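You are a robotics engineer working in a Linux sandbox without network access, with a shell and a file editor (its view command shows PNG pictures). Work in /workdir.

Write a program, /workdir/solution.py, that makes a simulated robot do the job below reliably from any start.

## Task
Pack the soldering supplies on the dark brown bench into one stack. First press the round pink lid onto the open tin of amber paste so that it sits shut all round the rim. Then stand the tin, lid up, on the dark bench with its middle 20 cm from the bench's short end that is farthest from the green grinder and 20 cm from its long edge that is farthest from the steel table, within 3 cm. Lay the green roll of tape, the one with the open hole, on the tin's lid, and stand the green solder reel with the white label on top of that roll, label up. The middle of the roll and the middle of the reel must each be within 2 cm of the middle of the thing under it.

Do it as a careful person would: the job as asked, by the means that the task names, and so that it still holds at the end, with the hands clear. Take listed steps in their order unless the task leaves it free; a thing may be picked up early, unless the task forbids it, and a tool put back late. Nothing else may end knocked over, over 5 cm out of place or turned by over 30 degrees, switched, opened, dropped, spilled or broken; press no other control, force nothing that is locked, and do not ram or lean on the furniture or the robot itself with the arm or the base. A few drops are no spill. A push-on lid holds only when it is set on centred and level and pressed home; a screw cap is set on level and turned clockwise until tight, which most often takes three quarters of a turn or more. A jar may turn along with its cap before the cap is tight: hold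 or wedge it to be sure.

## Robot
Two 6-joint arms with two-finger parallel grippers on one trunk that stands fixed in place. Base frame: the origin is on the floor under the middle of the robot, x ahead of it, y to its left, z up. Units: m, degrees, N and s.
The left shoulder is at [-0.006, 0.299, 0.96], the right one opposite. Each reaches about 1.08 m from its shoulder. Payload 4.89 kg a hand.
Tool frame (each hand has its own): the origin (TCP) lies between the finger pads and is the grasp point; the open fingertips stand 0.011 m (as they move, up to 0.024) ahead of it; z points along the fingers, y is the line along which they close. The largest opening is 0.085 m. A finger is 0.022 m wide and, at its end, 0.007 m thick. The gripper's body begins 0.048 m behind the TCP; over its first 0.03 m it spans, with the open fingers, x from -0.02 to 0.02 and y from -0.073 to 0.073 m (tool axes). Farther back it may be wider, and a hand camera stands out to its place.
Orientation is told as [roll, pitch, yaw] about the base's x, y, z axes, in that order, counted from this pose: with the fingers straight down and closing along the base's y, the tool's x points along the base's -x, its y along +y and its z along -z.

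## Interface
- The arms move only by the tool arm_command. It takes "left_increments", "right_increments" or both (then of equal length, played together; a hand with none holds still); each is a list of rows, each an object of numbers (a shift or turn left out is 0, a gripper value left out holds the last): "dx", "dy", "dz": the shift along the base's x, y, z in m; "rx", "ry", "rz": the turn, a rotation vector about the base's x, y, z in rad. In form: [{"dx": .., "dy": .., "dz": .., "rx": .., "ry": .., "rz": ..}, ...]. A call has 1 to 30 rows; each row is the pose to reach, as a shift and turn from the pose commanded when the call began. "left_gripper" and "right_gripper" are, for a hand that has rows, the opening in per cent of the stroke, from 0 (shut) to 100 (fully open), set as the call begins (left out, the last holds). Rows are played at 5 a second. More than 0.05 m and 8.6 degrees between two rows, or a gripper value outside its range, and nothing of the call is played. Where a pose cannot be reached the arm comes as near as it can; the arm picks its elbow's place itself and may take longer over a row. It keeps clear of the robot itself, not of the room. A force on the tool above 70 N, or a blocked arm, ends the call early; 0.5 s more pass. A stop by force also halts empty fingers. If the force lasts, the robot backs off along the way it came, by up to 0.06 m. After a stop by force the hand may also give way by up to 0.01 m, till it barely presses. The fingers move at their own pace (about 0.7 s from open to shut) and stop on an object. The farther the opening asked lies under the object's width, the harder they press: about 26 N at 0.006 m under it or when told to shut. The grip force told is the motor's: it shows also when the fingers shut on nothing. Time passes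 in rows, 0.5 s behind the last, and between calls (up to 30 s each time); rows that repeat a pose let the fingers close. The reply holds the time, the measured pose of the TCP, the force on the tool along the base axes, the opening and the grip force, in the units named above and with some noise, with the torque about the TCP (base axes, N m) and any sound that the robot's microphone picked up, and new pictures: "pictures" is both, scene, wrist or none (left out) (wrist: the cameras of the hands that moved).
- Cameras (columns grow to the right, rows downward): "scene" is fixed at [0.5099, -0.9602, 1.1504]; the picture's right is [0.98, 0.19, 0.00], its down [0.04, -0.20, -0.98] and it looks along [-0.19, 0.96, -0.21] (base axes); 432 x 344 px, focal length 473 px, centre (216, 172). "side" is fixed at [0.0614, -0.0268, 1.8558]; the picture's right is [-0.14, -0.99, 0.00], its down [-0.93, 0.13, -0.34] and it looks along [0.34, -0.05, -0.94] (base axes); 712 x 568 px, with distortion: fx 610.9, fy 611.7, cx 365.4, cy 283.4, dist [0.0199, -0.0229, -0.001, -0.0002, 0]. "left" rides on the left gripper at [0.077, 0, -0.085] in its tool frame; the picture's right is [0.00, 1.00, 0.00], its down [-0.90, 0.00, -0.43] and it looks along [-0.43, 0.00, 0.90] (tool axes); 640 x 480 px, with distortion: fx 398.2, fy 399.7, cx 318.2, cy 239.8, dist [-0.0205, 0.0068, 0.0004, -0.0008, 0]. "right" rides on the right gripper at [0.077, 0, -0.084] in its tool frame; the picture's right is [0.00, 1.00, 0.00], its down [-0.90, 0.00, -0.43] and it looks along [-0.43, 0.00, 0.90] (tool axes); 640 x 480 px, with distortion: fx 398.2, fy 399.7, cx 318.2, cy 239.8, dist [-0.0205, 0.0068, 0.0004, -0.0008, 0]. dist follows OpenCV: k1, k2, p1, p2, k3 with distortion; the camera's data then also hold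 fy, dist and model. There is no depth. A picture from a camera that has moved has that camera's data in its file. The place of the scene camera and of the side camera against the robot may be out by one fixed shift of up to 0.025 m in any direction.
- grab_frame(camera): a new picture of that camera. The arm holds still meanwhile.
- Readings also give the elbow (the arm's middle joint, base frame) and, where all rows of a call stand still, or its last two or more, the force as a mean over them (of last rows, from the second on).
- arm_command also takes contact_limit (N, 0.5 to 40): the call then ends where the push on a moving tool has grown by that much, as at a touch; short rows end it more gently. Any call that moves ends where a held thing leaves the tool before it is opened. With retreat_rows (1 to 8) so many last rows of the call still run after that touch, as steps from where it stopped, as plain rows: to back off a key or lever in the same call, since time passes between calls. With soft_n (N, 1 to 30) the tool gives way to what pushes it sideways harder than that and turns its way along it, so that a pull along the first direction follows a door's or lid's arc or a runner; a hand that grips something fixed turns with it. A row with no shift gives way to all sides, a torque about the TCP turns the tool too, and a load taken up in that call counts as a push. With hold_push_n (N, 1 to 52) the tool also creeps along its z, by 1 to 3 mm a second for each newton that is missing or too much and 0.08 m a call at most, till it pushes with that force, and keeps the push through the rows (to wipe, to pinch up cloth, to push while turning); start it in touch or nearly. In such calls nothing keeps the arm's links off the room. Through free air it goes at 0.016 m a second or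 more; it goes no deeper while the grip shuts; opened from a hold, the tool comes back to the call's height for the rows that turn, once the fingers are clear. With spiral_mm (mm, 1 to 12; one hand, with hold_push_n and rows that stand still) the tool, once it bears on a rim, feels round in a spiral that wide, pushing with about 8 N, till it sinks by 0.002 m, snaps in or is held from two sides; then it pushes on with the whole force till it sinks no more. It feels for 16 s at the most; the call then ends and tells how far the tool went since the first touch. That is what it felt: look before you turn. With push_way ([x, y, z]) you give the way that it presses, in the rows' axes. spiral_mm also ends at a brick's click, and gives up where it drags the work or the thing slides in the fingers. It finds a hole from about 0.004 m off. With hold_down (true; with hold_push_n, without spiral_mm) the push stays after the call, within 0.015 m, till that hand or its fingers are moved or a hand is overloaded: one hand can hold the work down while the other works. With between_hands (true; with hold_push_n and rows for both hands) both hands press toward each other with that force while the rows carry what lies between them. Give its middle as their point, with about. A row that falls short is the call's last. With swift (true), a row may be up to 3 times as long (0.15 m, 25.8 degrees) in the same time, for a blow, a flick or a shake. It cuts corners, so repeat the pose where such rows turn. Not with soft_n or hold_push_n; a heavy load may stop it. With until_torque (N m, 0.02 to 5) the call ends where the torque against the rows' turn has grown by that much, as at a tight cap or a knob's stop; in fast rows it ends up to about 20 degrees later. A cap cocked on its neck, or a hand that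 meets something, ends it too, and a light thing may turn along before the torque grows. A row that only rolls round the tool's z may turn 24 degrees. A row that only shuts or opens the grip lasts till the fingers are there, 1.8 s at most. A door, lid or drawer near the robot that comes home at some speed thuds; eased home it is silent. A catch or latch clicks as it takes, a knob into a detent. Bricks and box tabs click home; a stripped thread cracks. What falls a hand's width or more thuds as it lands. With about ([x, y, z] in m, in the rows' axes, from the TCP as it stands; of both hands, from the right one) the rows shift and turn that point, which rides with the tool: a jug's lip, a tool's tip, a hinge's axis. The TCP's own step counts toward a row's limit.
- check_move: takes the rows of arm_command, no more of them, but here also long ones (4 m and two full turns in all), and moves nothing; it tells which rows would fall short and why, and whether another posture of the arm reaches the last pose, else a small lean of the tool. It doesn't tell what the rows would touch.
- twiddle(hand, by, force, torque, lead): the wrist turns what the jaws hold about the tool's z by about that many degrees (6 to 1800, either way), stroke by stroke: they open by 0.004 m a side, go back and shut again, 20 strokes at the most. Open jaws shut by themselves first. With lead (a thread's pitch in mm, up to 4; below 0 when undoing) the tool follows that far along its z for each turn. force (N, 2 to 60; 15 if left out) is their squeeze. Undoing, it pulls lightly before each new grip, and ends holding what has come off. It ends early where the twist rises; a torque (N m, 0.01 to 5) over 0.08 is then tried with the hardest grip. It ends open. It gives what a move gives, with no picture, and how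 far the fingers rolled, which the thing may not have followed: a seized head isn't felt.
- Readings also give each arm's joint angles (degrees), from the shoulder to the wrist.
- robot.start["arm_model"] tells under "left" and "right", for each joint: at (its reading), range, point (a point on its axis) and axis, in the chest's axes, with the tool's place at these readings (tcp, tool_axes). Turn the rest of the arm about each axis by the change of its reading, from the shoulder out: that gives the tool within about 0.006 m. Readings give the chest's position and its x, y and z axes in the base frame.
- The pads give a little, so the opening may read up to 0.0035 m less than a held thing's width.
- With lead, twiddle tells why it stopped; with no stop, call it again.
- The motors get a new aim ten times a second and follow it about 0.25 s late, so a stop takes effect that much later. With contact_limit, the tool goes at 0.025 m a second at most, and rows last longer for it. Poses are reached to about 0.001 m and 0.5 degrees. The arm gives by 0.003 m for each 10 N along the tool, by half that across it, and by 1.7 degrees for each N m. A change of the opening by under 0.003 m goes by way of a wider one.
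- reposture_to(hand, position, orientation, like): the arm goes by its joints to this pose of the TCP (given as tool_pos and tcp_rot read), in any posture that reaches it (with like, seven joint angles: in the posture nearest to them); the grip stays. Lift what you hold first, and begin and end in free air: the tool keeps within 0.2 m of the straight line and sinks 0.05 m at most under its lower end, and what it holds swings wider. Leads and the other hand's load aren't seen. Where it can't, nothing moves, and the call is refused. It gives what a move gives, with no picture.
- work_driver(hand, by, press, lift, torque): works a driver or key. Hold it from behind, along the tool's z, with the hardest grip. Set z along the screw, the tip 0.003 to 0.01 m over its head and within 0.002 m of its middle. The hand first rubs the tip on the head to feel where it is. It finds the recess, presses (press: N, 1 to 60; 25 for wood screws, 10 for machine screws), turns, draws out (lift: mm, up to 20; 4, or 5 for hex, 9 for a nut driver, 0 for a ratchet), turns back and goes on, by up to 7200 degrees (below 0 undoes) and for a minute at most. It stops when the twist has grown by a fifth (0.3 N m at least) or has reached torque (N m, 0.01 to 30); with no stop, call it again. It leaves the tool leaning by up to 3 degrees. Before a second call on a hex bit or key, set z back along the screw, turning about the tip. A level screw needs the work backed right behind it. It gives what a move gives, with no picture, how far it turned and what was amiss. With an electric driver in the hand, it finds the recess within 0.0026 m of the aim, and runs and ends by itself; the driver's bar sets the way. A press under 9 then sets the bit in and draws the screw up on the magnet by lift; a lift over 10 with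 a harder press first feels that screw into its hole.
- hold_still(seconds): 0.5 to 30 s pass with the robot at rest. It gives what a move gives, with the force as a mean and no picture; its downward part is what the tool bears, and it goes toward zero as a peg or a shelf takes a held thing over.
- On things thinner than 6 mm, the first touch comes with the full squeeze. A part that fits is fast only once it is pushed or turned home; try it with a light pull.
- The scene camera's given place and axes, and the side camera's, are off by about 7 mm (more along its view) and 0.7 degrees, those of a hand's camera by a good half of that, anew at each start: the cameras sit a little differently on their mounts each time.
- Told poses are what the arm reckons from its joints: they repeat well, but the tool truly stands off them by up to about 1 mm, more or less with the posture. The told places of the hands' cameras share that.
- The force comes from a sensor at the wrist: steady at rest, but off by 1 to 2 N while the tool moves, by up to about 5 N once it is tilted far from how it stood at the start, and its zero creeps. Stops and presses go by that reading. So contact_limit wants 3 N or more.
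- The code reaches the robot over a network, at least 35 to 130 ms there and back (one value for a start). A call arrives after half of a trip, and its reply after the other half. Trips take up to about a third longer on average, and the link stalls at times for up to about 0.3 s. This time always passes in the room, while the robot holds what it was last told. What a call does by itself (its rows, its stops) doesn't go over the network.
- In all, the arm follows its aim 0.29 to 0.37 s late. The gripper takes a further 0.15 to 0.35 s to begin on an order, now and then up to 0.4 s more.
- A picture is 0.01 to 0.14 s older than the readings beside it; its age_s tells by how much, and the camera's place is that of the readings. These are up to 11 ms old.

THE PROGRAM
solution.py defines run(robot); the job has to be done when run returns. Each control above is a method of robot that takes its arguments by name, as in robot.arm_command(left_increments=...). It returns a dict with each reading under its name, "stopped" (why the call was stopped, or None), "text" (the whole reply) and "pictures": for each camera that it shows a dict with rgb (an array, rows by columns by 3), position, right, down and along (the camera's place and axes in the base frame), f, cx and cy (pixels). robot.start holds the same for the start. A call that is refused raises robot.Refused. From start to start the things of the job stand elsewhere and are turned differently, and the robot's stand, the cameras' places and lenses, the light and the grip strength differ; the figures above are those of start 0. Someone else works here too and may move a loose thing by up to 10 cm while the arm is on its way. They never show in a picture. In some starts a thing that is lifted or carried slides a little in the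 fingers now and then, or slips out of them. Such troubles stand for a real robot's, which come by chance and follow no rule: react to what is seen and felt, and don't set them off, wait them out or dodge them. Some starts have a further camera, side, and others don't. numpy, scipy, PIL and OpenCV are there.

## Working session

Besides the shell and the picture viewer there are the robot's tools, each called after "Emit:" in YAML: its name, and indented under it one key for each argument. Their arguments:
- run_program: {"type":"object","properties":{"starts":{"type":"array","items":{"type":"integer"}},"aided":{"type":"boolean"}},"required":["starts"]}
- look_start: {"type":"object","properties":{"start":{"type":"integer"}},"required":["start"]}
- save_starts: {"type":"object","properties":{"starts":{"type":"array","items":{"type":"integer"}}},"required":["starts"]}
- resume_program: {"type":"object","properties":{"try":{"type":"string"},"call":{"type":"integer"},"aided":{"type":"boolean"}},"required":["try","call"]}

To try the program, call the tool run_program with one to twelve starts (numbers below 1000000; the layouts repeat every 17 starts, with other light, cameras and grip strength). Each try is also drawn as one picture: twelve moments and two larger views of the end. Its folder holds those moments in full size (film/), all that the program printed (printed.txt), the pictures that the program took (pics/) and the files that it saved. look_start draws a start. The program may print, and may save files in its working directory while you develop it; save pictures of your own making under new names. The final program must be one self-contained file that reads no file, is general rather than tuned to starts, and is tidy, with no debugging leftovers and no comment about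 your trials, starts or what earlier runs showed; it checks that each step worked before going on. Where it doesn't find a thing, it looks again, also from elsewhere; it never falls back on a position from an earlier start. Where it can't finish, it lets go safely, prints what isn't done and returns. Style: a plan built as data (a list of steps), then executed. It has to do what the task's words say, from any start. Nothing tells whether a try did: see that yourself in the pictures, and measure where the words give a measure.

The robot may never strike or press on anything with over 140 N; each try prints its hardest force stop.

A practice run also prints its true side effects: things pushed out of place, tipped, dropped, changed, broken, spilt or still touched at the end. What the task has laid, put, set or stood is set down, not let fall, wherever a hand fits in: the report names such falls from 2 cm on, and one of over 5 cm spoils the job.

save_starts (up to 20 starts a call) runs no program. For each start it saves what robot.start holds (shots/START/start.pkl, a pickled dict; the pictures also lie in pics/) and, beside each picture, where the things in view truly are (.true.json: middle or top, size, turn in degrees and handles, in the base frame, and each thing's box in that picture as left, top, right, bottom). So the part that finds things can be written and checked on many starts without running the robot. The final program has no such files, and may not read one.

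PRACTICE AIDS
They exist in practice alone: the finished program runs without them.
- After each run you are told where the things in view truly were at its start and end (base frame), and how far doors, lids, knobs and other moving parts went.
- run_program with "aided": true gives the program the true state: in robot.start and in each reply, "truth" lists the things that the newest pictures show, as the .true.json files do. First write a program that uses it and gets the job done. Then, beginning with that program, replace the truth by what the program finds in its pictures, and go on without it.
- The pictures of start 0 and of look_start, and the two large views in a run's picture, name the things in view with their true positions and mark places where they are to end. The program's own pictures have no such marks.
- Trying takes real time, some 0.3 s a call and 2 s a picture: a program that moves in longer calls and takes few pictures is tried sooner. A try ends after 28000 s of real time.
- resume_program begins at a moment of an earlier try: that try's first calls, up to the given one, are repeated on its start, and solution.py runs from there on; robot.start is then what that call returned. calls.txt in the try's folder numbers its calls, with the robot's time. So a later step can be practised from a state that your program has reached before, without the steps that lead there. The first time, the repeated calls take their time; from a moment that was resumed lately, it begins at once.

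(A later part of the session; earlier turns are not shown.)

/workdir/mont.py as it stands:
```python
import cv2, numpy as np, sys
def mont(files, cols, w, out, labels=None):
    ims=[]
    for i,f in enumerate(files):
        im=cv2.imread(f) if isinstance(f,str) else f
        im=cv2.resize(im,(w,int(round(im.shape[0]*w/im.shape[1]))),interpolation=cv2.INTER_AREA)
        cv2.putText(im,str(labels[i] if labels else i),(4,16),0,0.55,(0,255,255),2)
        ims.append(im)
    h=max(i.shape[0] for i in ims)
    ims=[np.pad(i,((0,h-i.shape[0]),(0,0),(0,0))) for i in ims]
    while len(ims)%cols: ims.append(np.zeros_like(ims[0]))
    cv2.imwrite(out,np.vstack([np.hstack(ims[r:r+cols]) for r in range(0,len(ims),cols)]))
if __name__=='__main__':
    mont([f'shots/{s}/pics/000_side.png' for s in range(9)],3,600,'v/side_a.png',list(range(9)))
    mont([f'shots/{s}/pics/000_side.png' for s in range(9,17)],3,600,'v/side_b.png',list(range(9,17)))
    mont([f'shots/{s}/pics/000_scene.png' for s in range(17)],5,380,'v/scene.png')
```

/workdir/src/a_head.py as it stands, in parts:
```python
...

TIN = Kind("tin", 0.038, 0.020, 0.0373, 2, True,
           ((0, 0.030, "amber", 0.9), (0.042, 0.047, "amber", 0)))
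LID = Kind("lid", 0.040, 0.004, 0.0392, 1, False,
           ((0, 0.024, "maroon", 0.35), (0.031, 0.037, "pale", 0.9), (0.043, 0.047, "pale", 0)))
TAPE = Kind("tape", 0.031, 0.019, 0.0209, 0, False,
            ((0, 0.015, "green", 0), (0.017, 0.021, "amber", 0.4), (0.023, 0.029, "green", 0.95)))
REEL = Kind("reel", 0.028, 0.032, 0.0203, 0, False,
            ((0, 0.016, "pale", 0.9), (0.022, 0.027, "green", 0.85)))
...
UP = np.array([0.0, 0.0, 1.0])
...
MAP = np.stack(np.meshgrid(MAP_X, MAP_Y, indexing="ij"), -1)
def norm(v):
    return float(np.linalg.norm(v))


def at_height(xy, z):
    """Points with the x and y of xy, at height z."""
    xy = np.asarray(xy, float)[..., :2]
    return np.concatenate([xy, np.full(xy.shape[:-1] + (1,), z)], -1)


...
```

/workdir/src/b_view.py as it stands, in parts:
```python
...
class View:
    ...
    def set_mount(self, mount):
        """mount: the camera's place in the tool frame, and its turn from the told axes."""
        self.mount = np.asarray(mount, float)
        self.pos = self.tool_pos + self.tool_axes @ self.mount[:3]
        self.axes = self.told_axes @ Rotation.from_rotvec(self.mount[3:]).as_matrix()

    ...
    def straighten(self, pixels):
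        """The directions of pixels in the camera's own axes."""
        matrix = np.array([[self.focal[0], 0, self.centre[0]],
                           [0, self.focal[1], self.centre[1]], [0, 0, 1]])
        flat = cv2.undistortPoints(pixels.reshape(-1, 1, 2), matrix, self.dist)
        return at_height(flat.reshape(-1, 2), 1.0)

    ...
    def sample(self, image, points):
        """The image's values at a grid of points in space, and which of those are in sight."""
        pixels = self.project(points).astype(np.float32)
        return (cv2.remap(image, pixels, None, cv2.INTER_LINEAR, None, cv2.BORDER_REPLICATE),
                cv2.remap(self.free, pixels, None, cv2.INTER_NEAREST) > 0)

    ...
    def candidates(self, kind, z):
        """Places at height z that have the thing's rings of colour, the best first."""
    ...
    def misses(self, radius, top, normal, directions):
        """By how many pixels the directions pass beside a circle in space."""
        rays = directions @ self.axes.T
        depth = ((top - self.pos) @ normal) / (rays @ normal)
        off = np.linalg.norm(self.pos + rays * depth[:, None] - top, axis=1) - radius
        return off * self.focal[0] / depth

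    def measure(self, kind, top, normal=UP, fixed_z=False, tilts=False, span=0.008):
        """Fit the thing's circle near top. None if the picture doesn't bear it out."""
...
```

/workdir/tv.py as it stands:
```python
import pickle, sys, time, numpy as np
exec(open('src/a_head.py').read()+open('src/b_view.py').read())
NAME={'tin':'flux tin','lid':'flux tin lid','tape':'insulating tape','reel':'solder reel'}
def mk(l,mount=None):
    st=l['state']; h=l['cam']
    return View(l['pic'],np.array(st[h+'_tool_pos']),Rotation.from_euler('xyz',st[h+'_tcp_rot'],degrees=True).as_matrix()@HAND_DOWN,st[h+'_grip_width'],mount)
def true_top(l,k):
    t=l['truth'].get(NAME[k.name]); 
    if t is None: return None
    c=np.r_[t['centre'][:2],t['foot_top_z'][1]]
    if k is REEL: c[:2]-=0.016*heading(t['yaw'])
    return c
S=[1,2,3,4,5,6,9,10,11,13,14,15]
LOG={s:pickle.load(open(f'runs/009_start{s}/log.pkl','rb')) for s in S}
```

```bash
cd /workdir; cat > t3.py <<'EOF'
exec(open('tv.py').read())
from mont import mont
ims=[]
for s in (0,14,12):
    L=pickle.load(open(f'runs/011_start{s}/log.pkl','rb'))
    for l in L[:2]:
        v=mk(l); im,seen=v.sample(v.balanced,at_height(MAP,0.84))
        im=(im*70*seen[...,None]).clip(0,255).astype(np.uint8)[::-1,::-1,::-1]
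        ims.append(np.ascontiguousarray(im))
mont(ims,2,600,'v/maps.png')
EOF
python t3.py
```

```text
(no output)
```

View /workdir/v/maps.png

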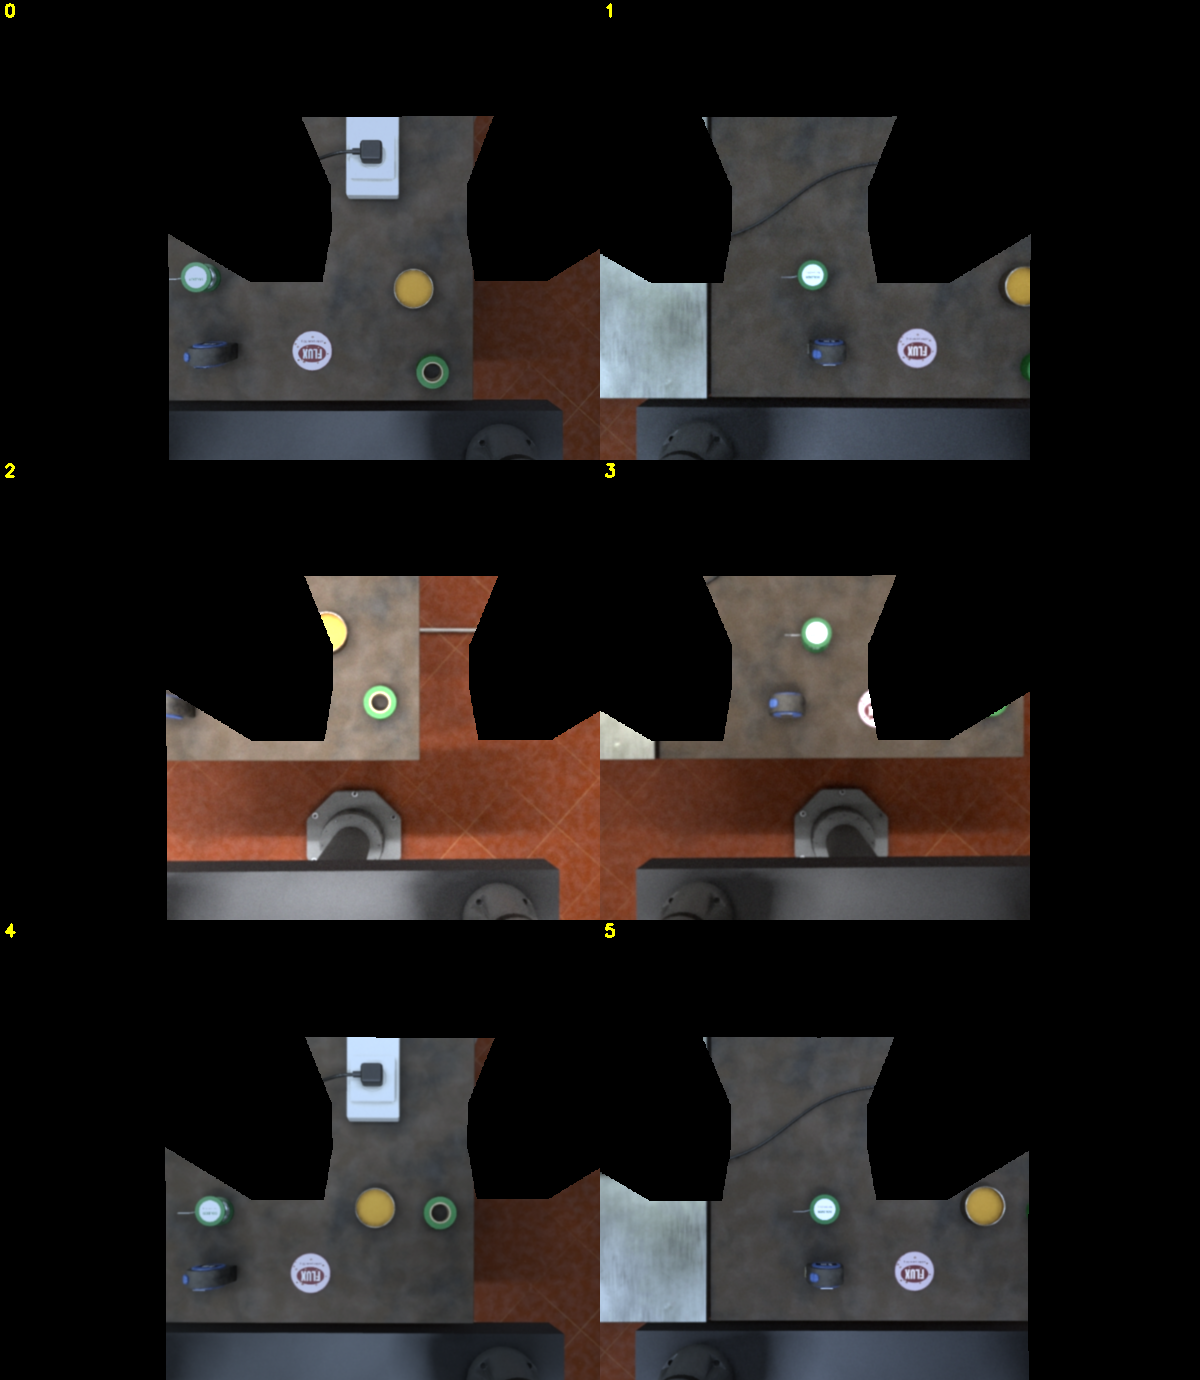

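```bash
cd /workdir; cat > t4.py <<'EOF'
exec(open('tv.py').read())
def get(v,k,c):
    cand=[p for p in v.candidates(k,0.84+k.height) if norm(p[:2]-c[:2])<0.03]
    return v.measure(k,cand[0]) if cand else None
R={}
for s in S:
    V=[mk(l) for l in LOG[s][2:8]]; c=true_top(LOG[s][-1],TIN); D=[get(v,TIN,c) for v in V]
    dirs=[v.straighten(d.pixels) for v,d in zip(V,D)]
    m0=np.mean([v.mount for v in V],0)
    def res(p):
        r=[]
        for v,d in zip(V,dirs):
            v.set_mount(m0+p[:6]); r.append(v.misses(p[9],p[6:9],UP,d))
        return np.concatenate(r)
    p=least_squares(res,np.r_[np.zeros(6),c,TIN.circle],loss='soft_l1',f_scale=0.3,x_scale=1e-3).x
    for k in (LID,TAPE,REEL):
        for tag in (NAME[k.name]+'0',NAME[k.name]+'1','survey','survey2'):
            for l in LOG[s]:
                if l['tag']!=tag: continue
                v=mk(l,m0+p[:6]); ck=true_top(LOG[s][-1],k); d=get(v,k,ck)
                if d is None: continue
                z=ck[2]+p[8]-c[2]; dd=v.straighten(d.pixels)
                f=least_squares(lambda q:v.misses(q[2],np.r_[q[:2],z],UP,dd),np.r_[d.xy,k.circle],x_scale=1e-3)
                R.setdefault((k.name,tag[-1] if 'surv' not in tag else 's'),[]).append([f.x[2]*1000,*((f.x[:2]-ck[:2])*1000),v.pos[2]-z,f.fun.std(),len(dd)])
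for k,v in sorted(R.items()): print(k,len(v),np.mean(v,0).round(2),np.std(v,0).round(2))
EOF
python t4.py
```

```text
('lid', '0') 12 [ 3.853e+01 -3.800e-01  1.100e-01  2.500e-01  2.000e-01  1.200e+02] [0.06 0.44 0.43 0.   0.04 0.  ]
('lid', '1') 12 [ 38.53  -0.55   0.2    0.18   0.35 117.75] [0.08 0.48 0.35 0.   0.08 3.74]
('lid', 's') 22 [ 3.871e+01 -2.600e-01 -2.900e-01  5.500e-01  9.000e-02  1.200e+02] [0.11 0.87 0.7  0.02 0.01 0.  ]
('reel', '0') 11 [ 2.006e+01 -3.100e-01  1.000e-01  2.500e-01  1.000e-01  1.200e+02] [0.06 0.46 0.37 0.01 0.02 0.  ]
('reel', '1') 11 [ 2.0e+01 -4.9e-01  1.2e-01  1.9e-01  1.0e-01  1.2e+02] [0.06 0.46 0.36 0.02 0.01 0.  ]
('reel', 's') 22 [ 2.0290e+01 -5.2000e-01 -3.8000e-01  5.2000e-01  8.0000e-02  1.1495e+02] [ 0.13  0.87  0.69  0.02  0.02 15.97]
('tape', '0') 11 [ 2.051e+01  1.500e-01 -1.600e-01  2.500e-01  8.000e-02  1.200e+02] [0.07 0.32 0.3  0.   0.01 0.  ]
('tape', '1') 11 [ 2.05e+01  3.20e-01 -3.00e-02  1.80e-01  8.00e-02  1.20e+02] [0.05 0.41 0.31 0.   0.01 0.  ]
('tape', 's') 22 [ 2.084e+01 -3.600e-01 -2.400e-01  5.300e-01  5.000e-02  1.200e+02] [0.18 0.93 0.63 0.02 0.01 0.  ]
```

```bash
cd /workdir; sed -i 's/0.020, 0.0373, 2/0.020, 0.03725, 2/; s/0.004, 0.0392, 1/0.004, 0.0385, 1/; s/0.019, 0.0209, 0/0.019, 0.0205, 0/; s/0.032, 0.0203, 0/0.032, 0.0200, 0/' src/a_head.py; cat > t5.py <<'EOF'
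exec(open('tv.py').read())
from mont import mont
L=pickle.load(open('runs/003_start0/log.pkl','rb')); print([(l['tag'],l['cam']) for l in L])
ims=[]
for l in L:
    if l['cam']!='right' or l['tag'] not in('grip','lift','look','above'): continue
    v=mk(l); v=mk(l,v.mount+[0,0,0,1e-6,0,0]); d=v.measure(LID,v.tool_pos-[0,0,0.0095],tilts=True)
    im=cv2.resize(l['pic']['rgb'][...,::-1],None,fx=1.5,fy=1.5)
    im[cv2.resize(v.free,None,fx=1.5,fy=1.5)==0,0]+=40
    if d is not None:
        print(l['tag'],((d.top-v.tool_pos)*1000).round(1),d.tilt,len(d.pixels))
        for p in d.pixels: cv2.circle(im,tuple(np.rint(p*1.5).astype(int)),1,(0,0,255),-1)
    ims.append(im)
mont(ims[:4],2,960,'v/inhand.png')
EOF
python t5.py
```

```text
[('grip', 'right'), ('lift', 'right'), ('look', 'right'), ('above', 'right'), ('touch', 'right'), ('push', 'right'), ('push', 'right'), ('push', 'right'), ('push', 'right'), ('push', 'right'), ('push', 'right'), ('push', 'right'), ('push', 'right'), ('push', 'right'), ('push', 'right'), ('', 'scene')]
grip [-0.7 -1.3 -9.8] 0.22158197085790046 85
lift [-0.8 -1.6 -9.8] 0.17323555854852363 84
look [-0.8 -1.5 -9.5] 0.2107901620660892 85
above [-0.8 -1.6 -9.6] 0.2727281218633245 85
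```

View /workdir/v/inhand.png

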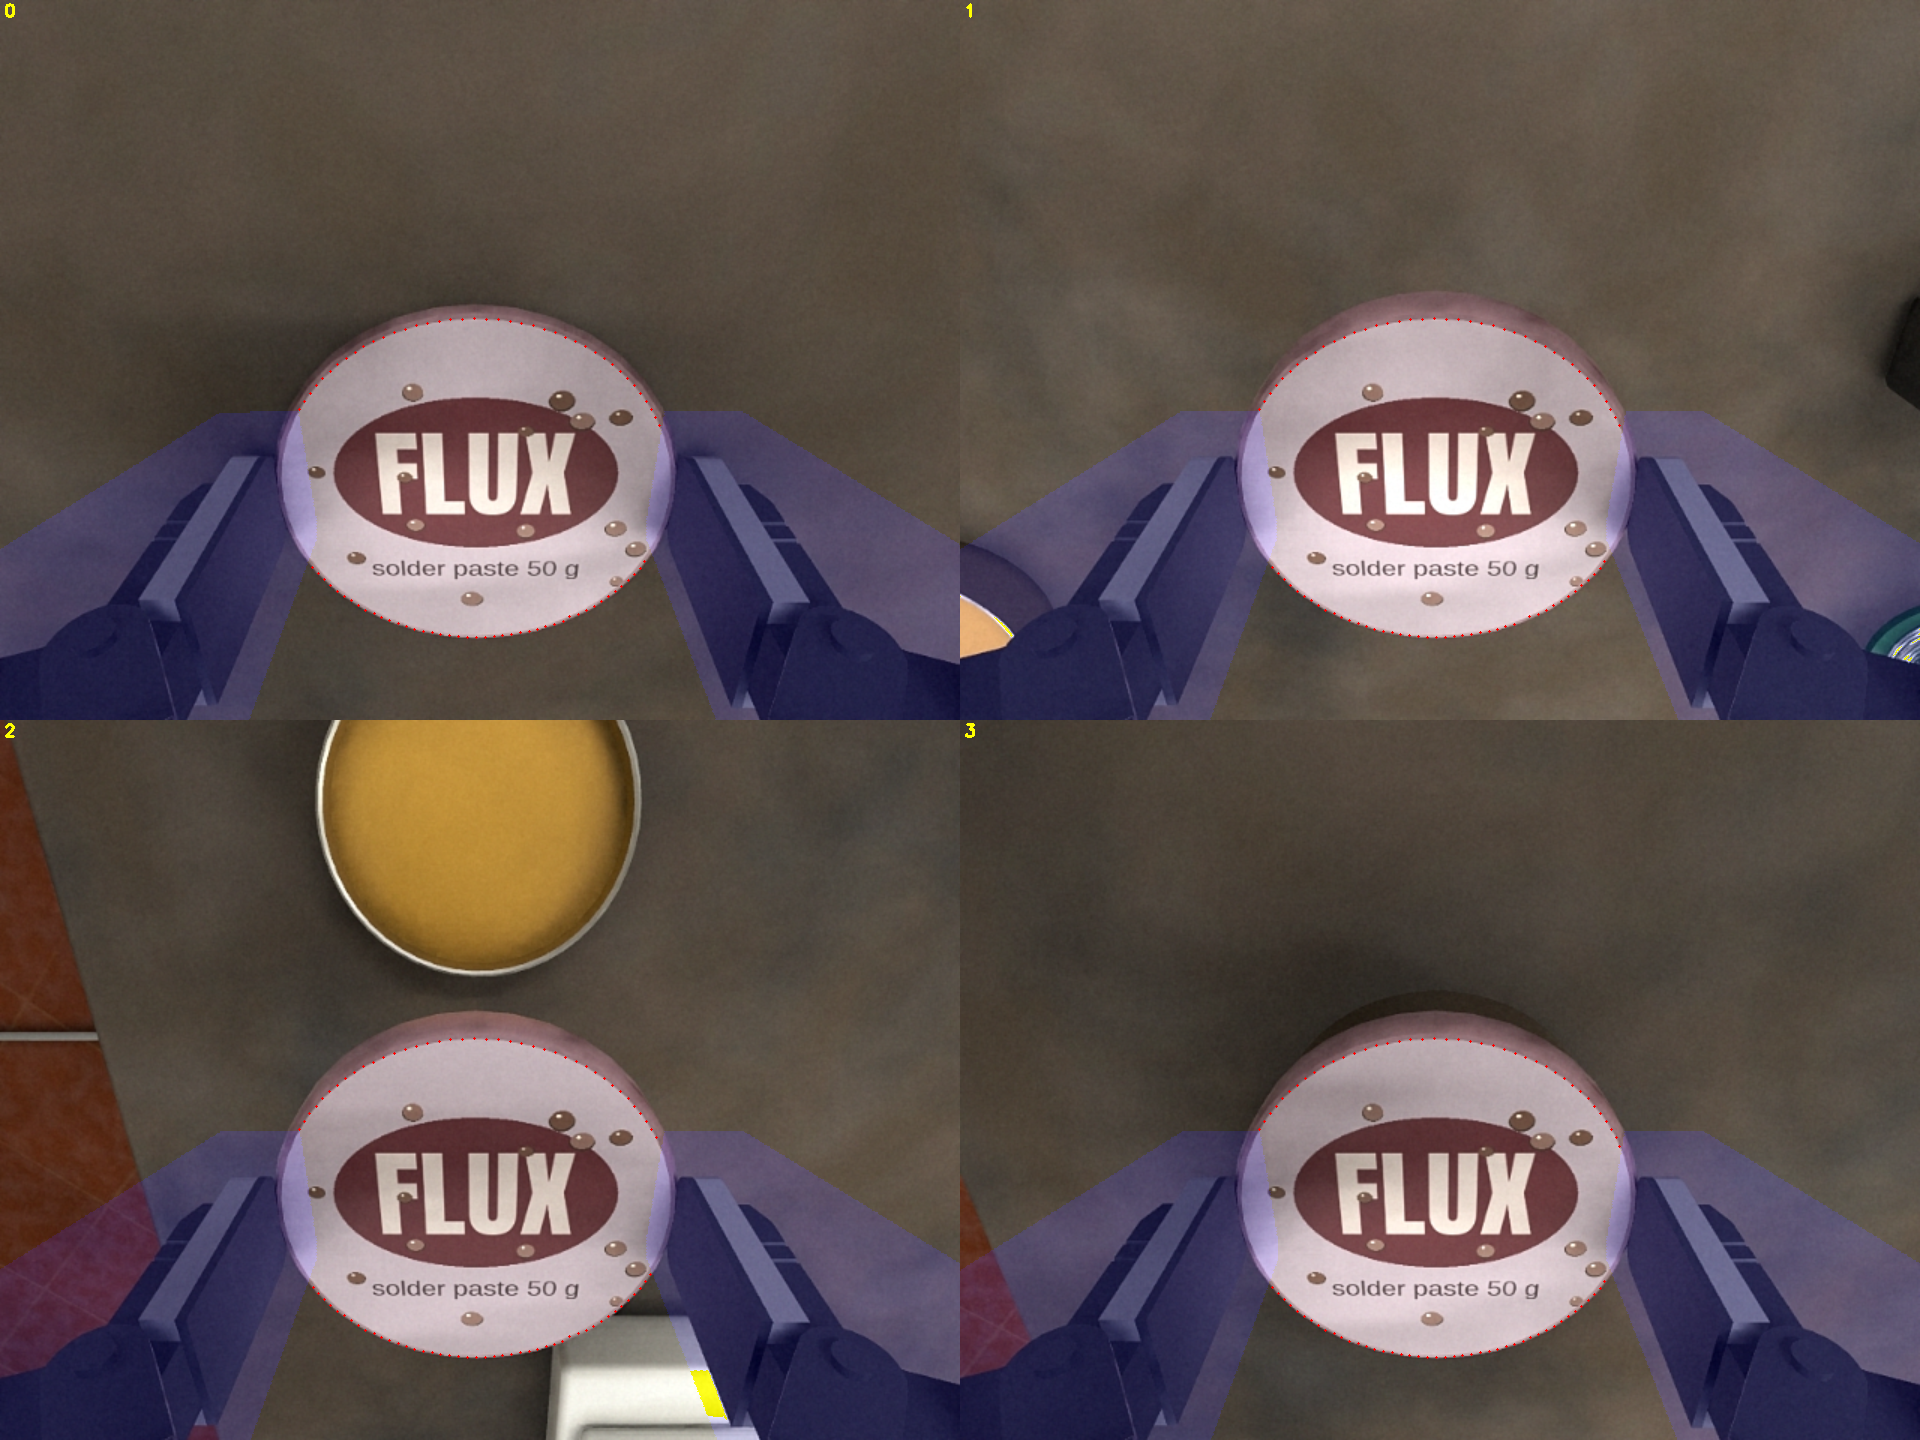

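```bash
cd /workdir; cat > t6.py <<'EOF'
exec(open('tv.py').read())
from mont import mont
ims=[]
for s in (1,2,9,13,5,14):
    l=[l for l in LOG[s] if l['tag']=='solder reel0'][0]
    ims.append(l['pic']['rgb'][60:360,120:520,::-1])
mont(ims,3,600,'v/wire.png')
EOF
python t6.py
```

```text
Traceback (most recent call last):
  File "/workdir/t6.py", line 5, in <module>
    l=[l for l in LOG[s] if l['tag']=='solder reel0'][0]
      ~~~~~~~~~~~~~~~~~~~~~~~~~~~~~~~~~~~~~~~~~~~~~~~^^^
IndexError: list index out of range
```

View /workdir/v/wire.png

```text
The path /workdir/v/wire.png does not exist. Please provide a valid path.
```

```bash
cd /workdir; sed -i 's/(1,2,9,13,5,14)/(1,2,9,13,5,10)/' t6.py; python t6.py; ls src
```

```text
a_head.py
b_view.py
```

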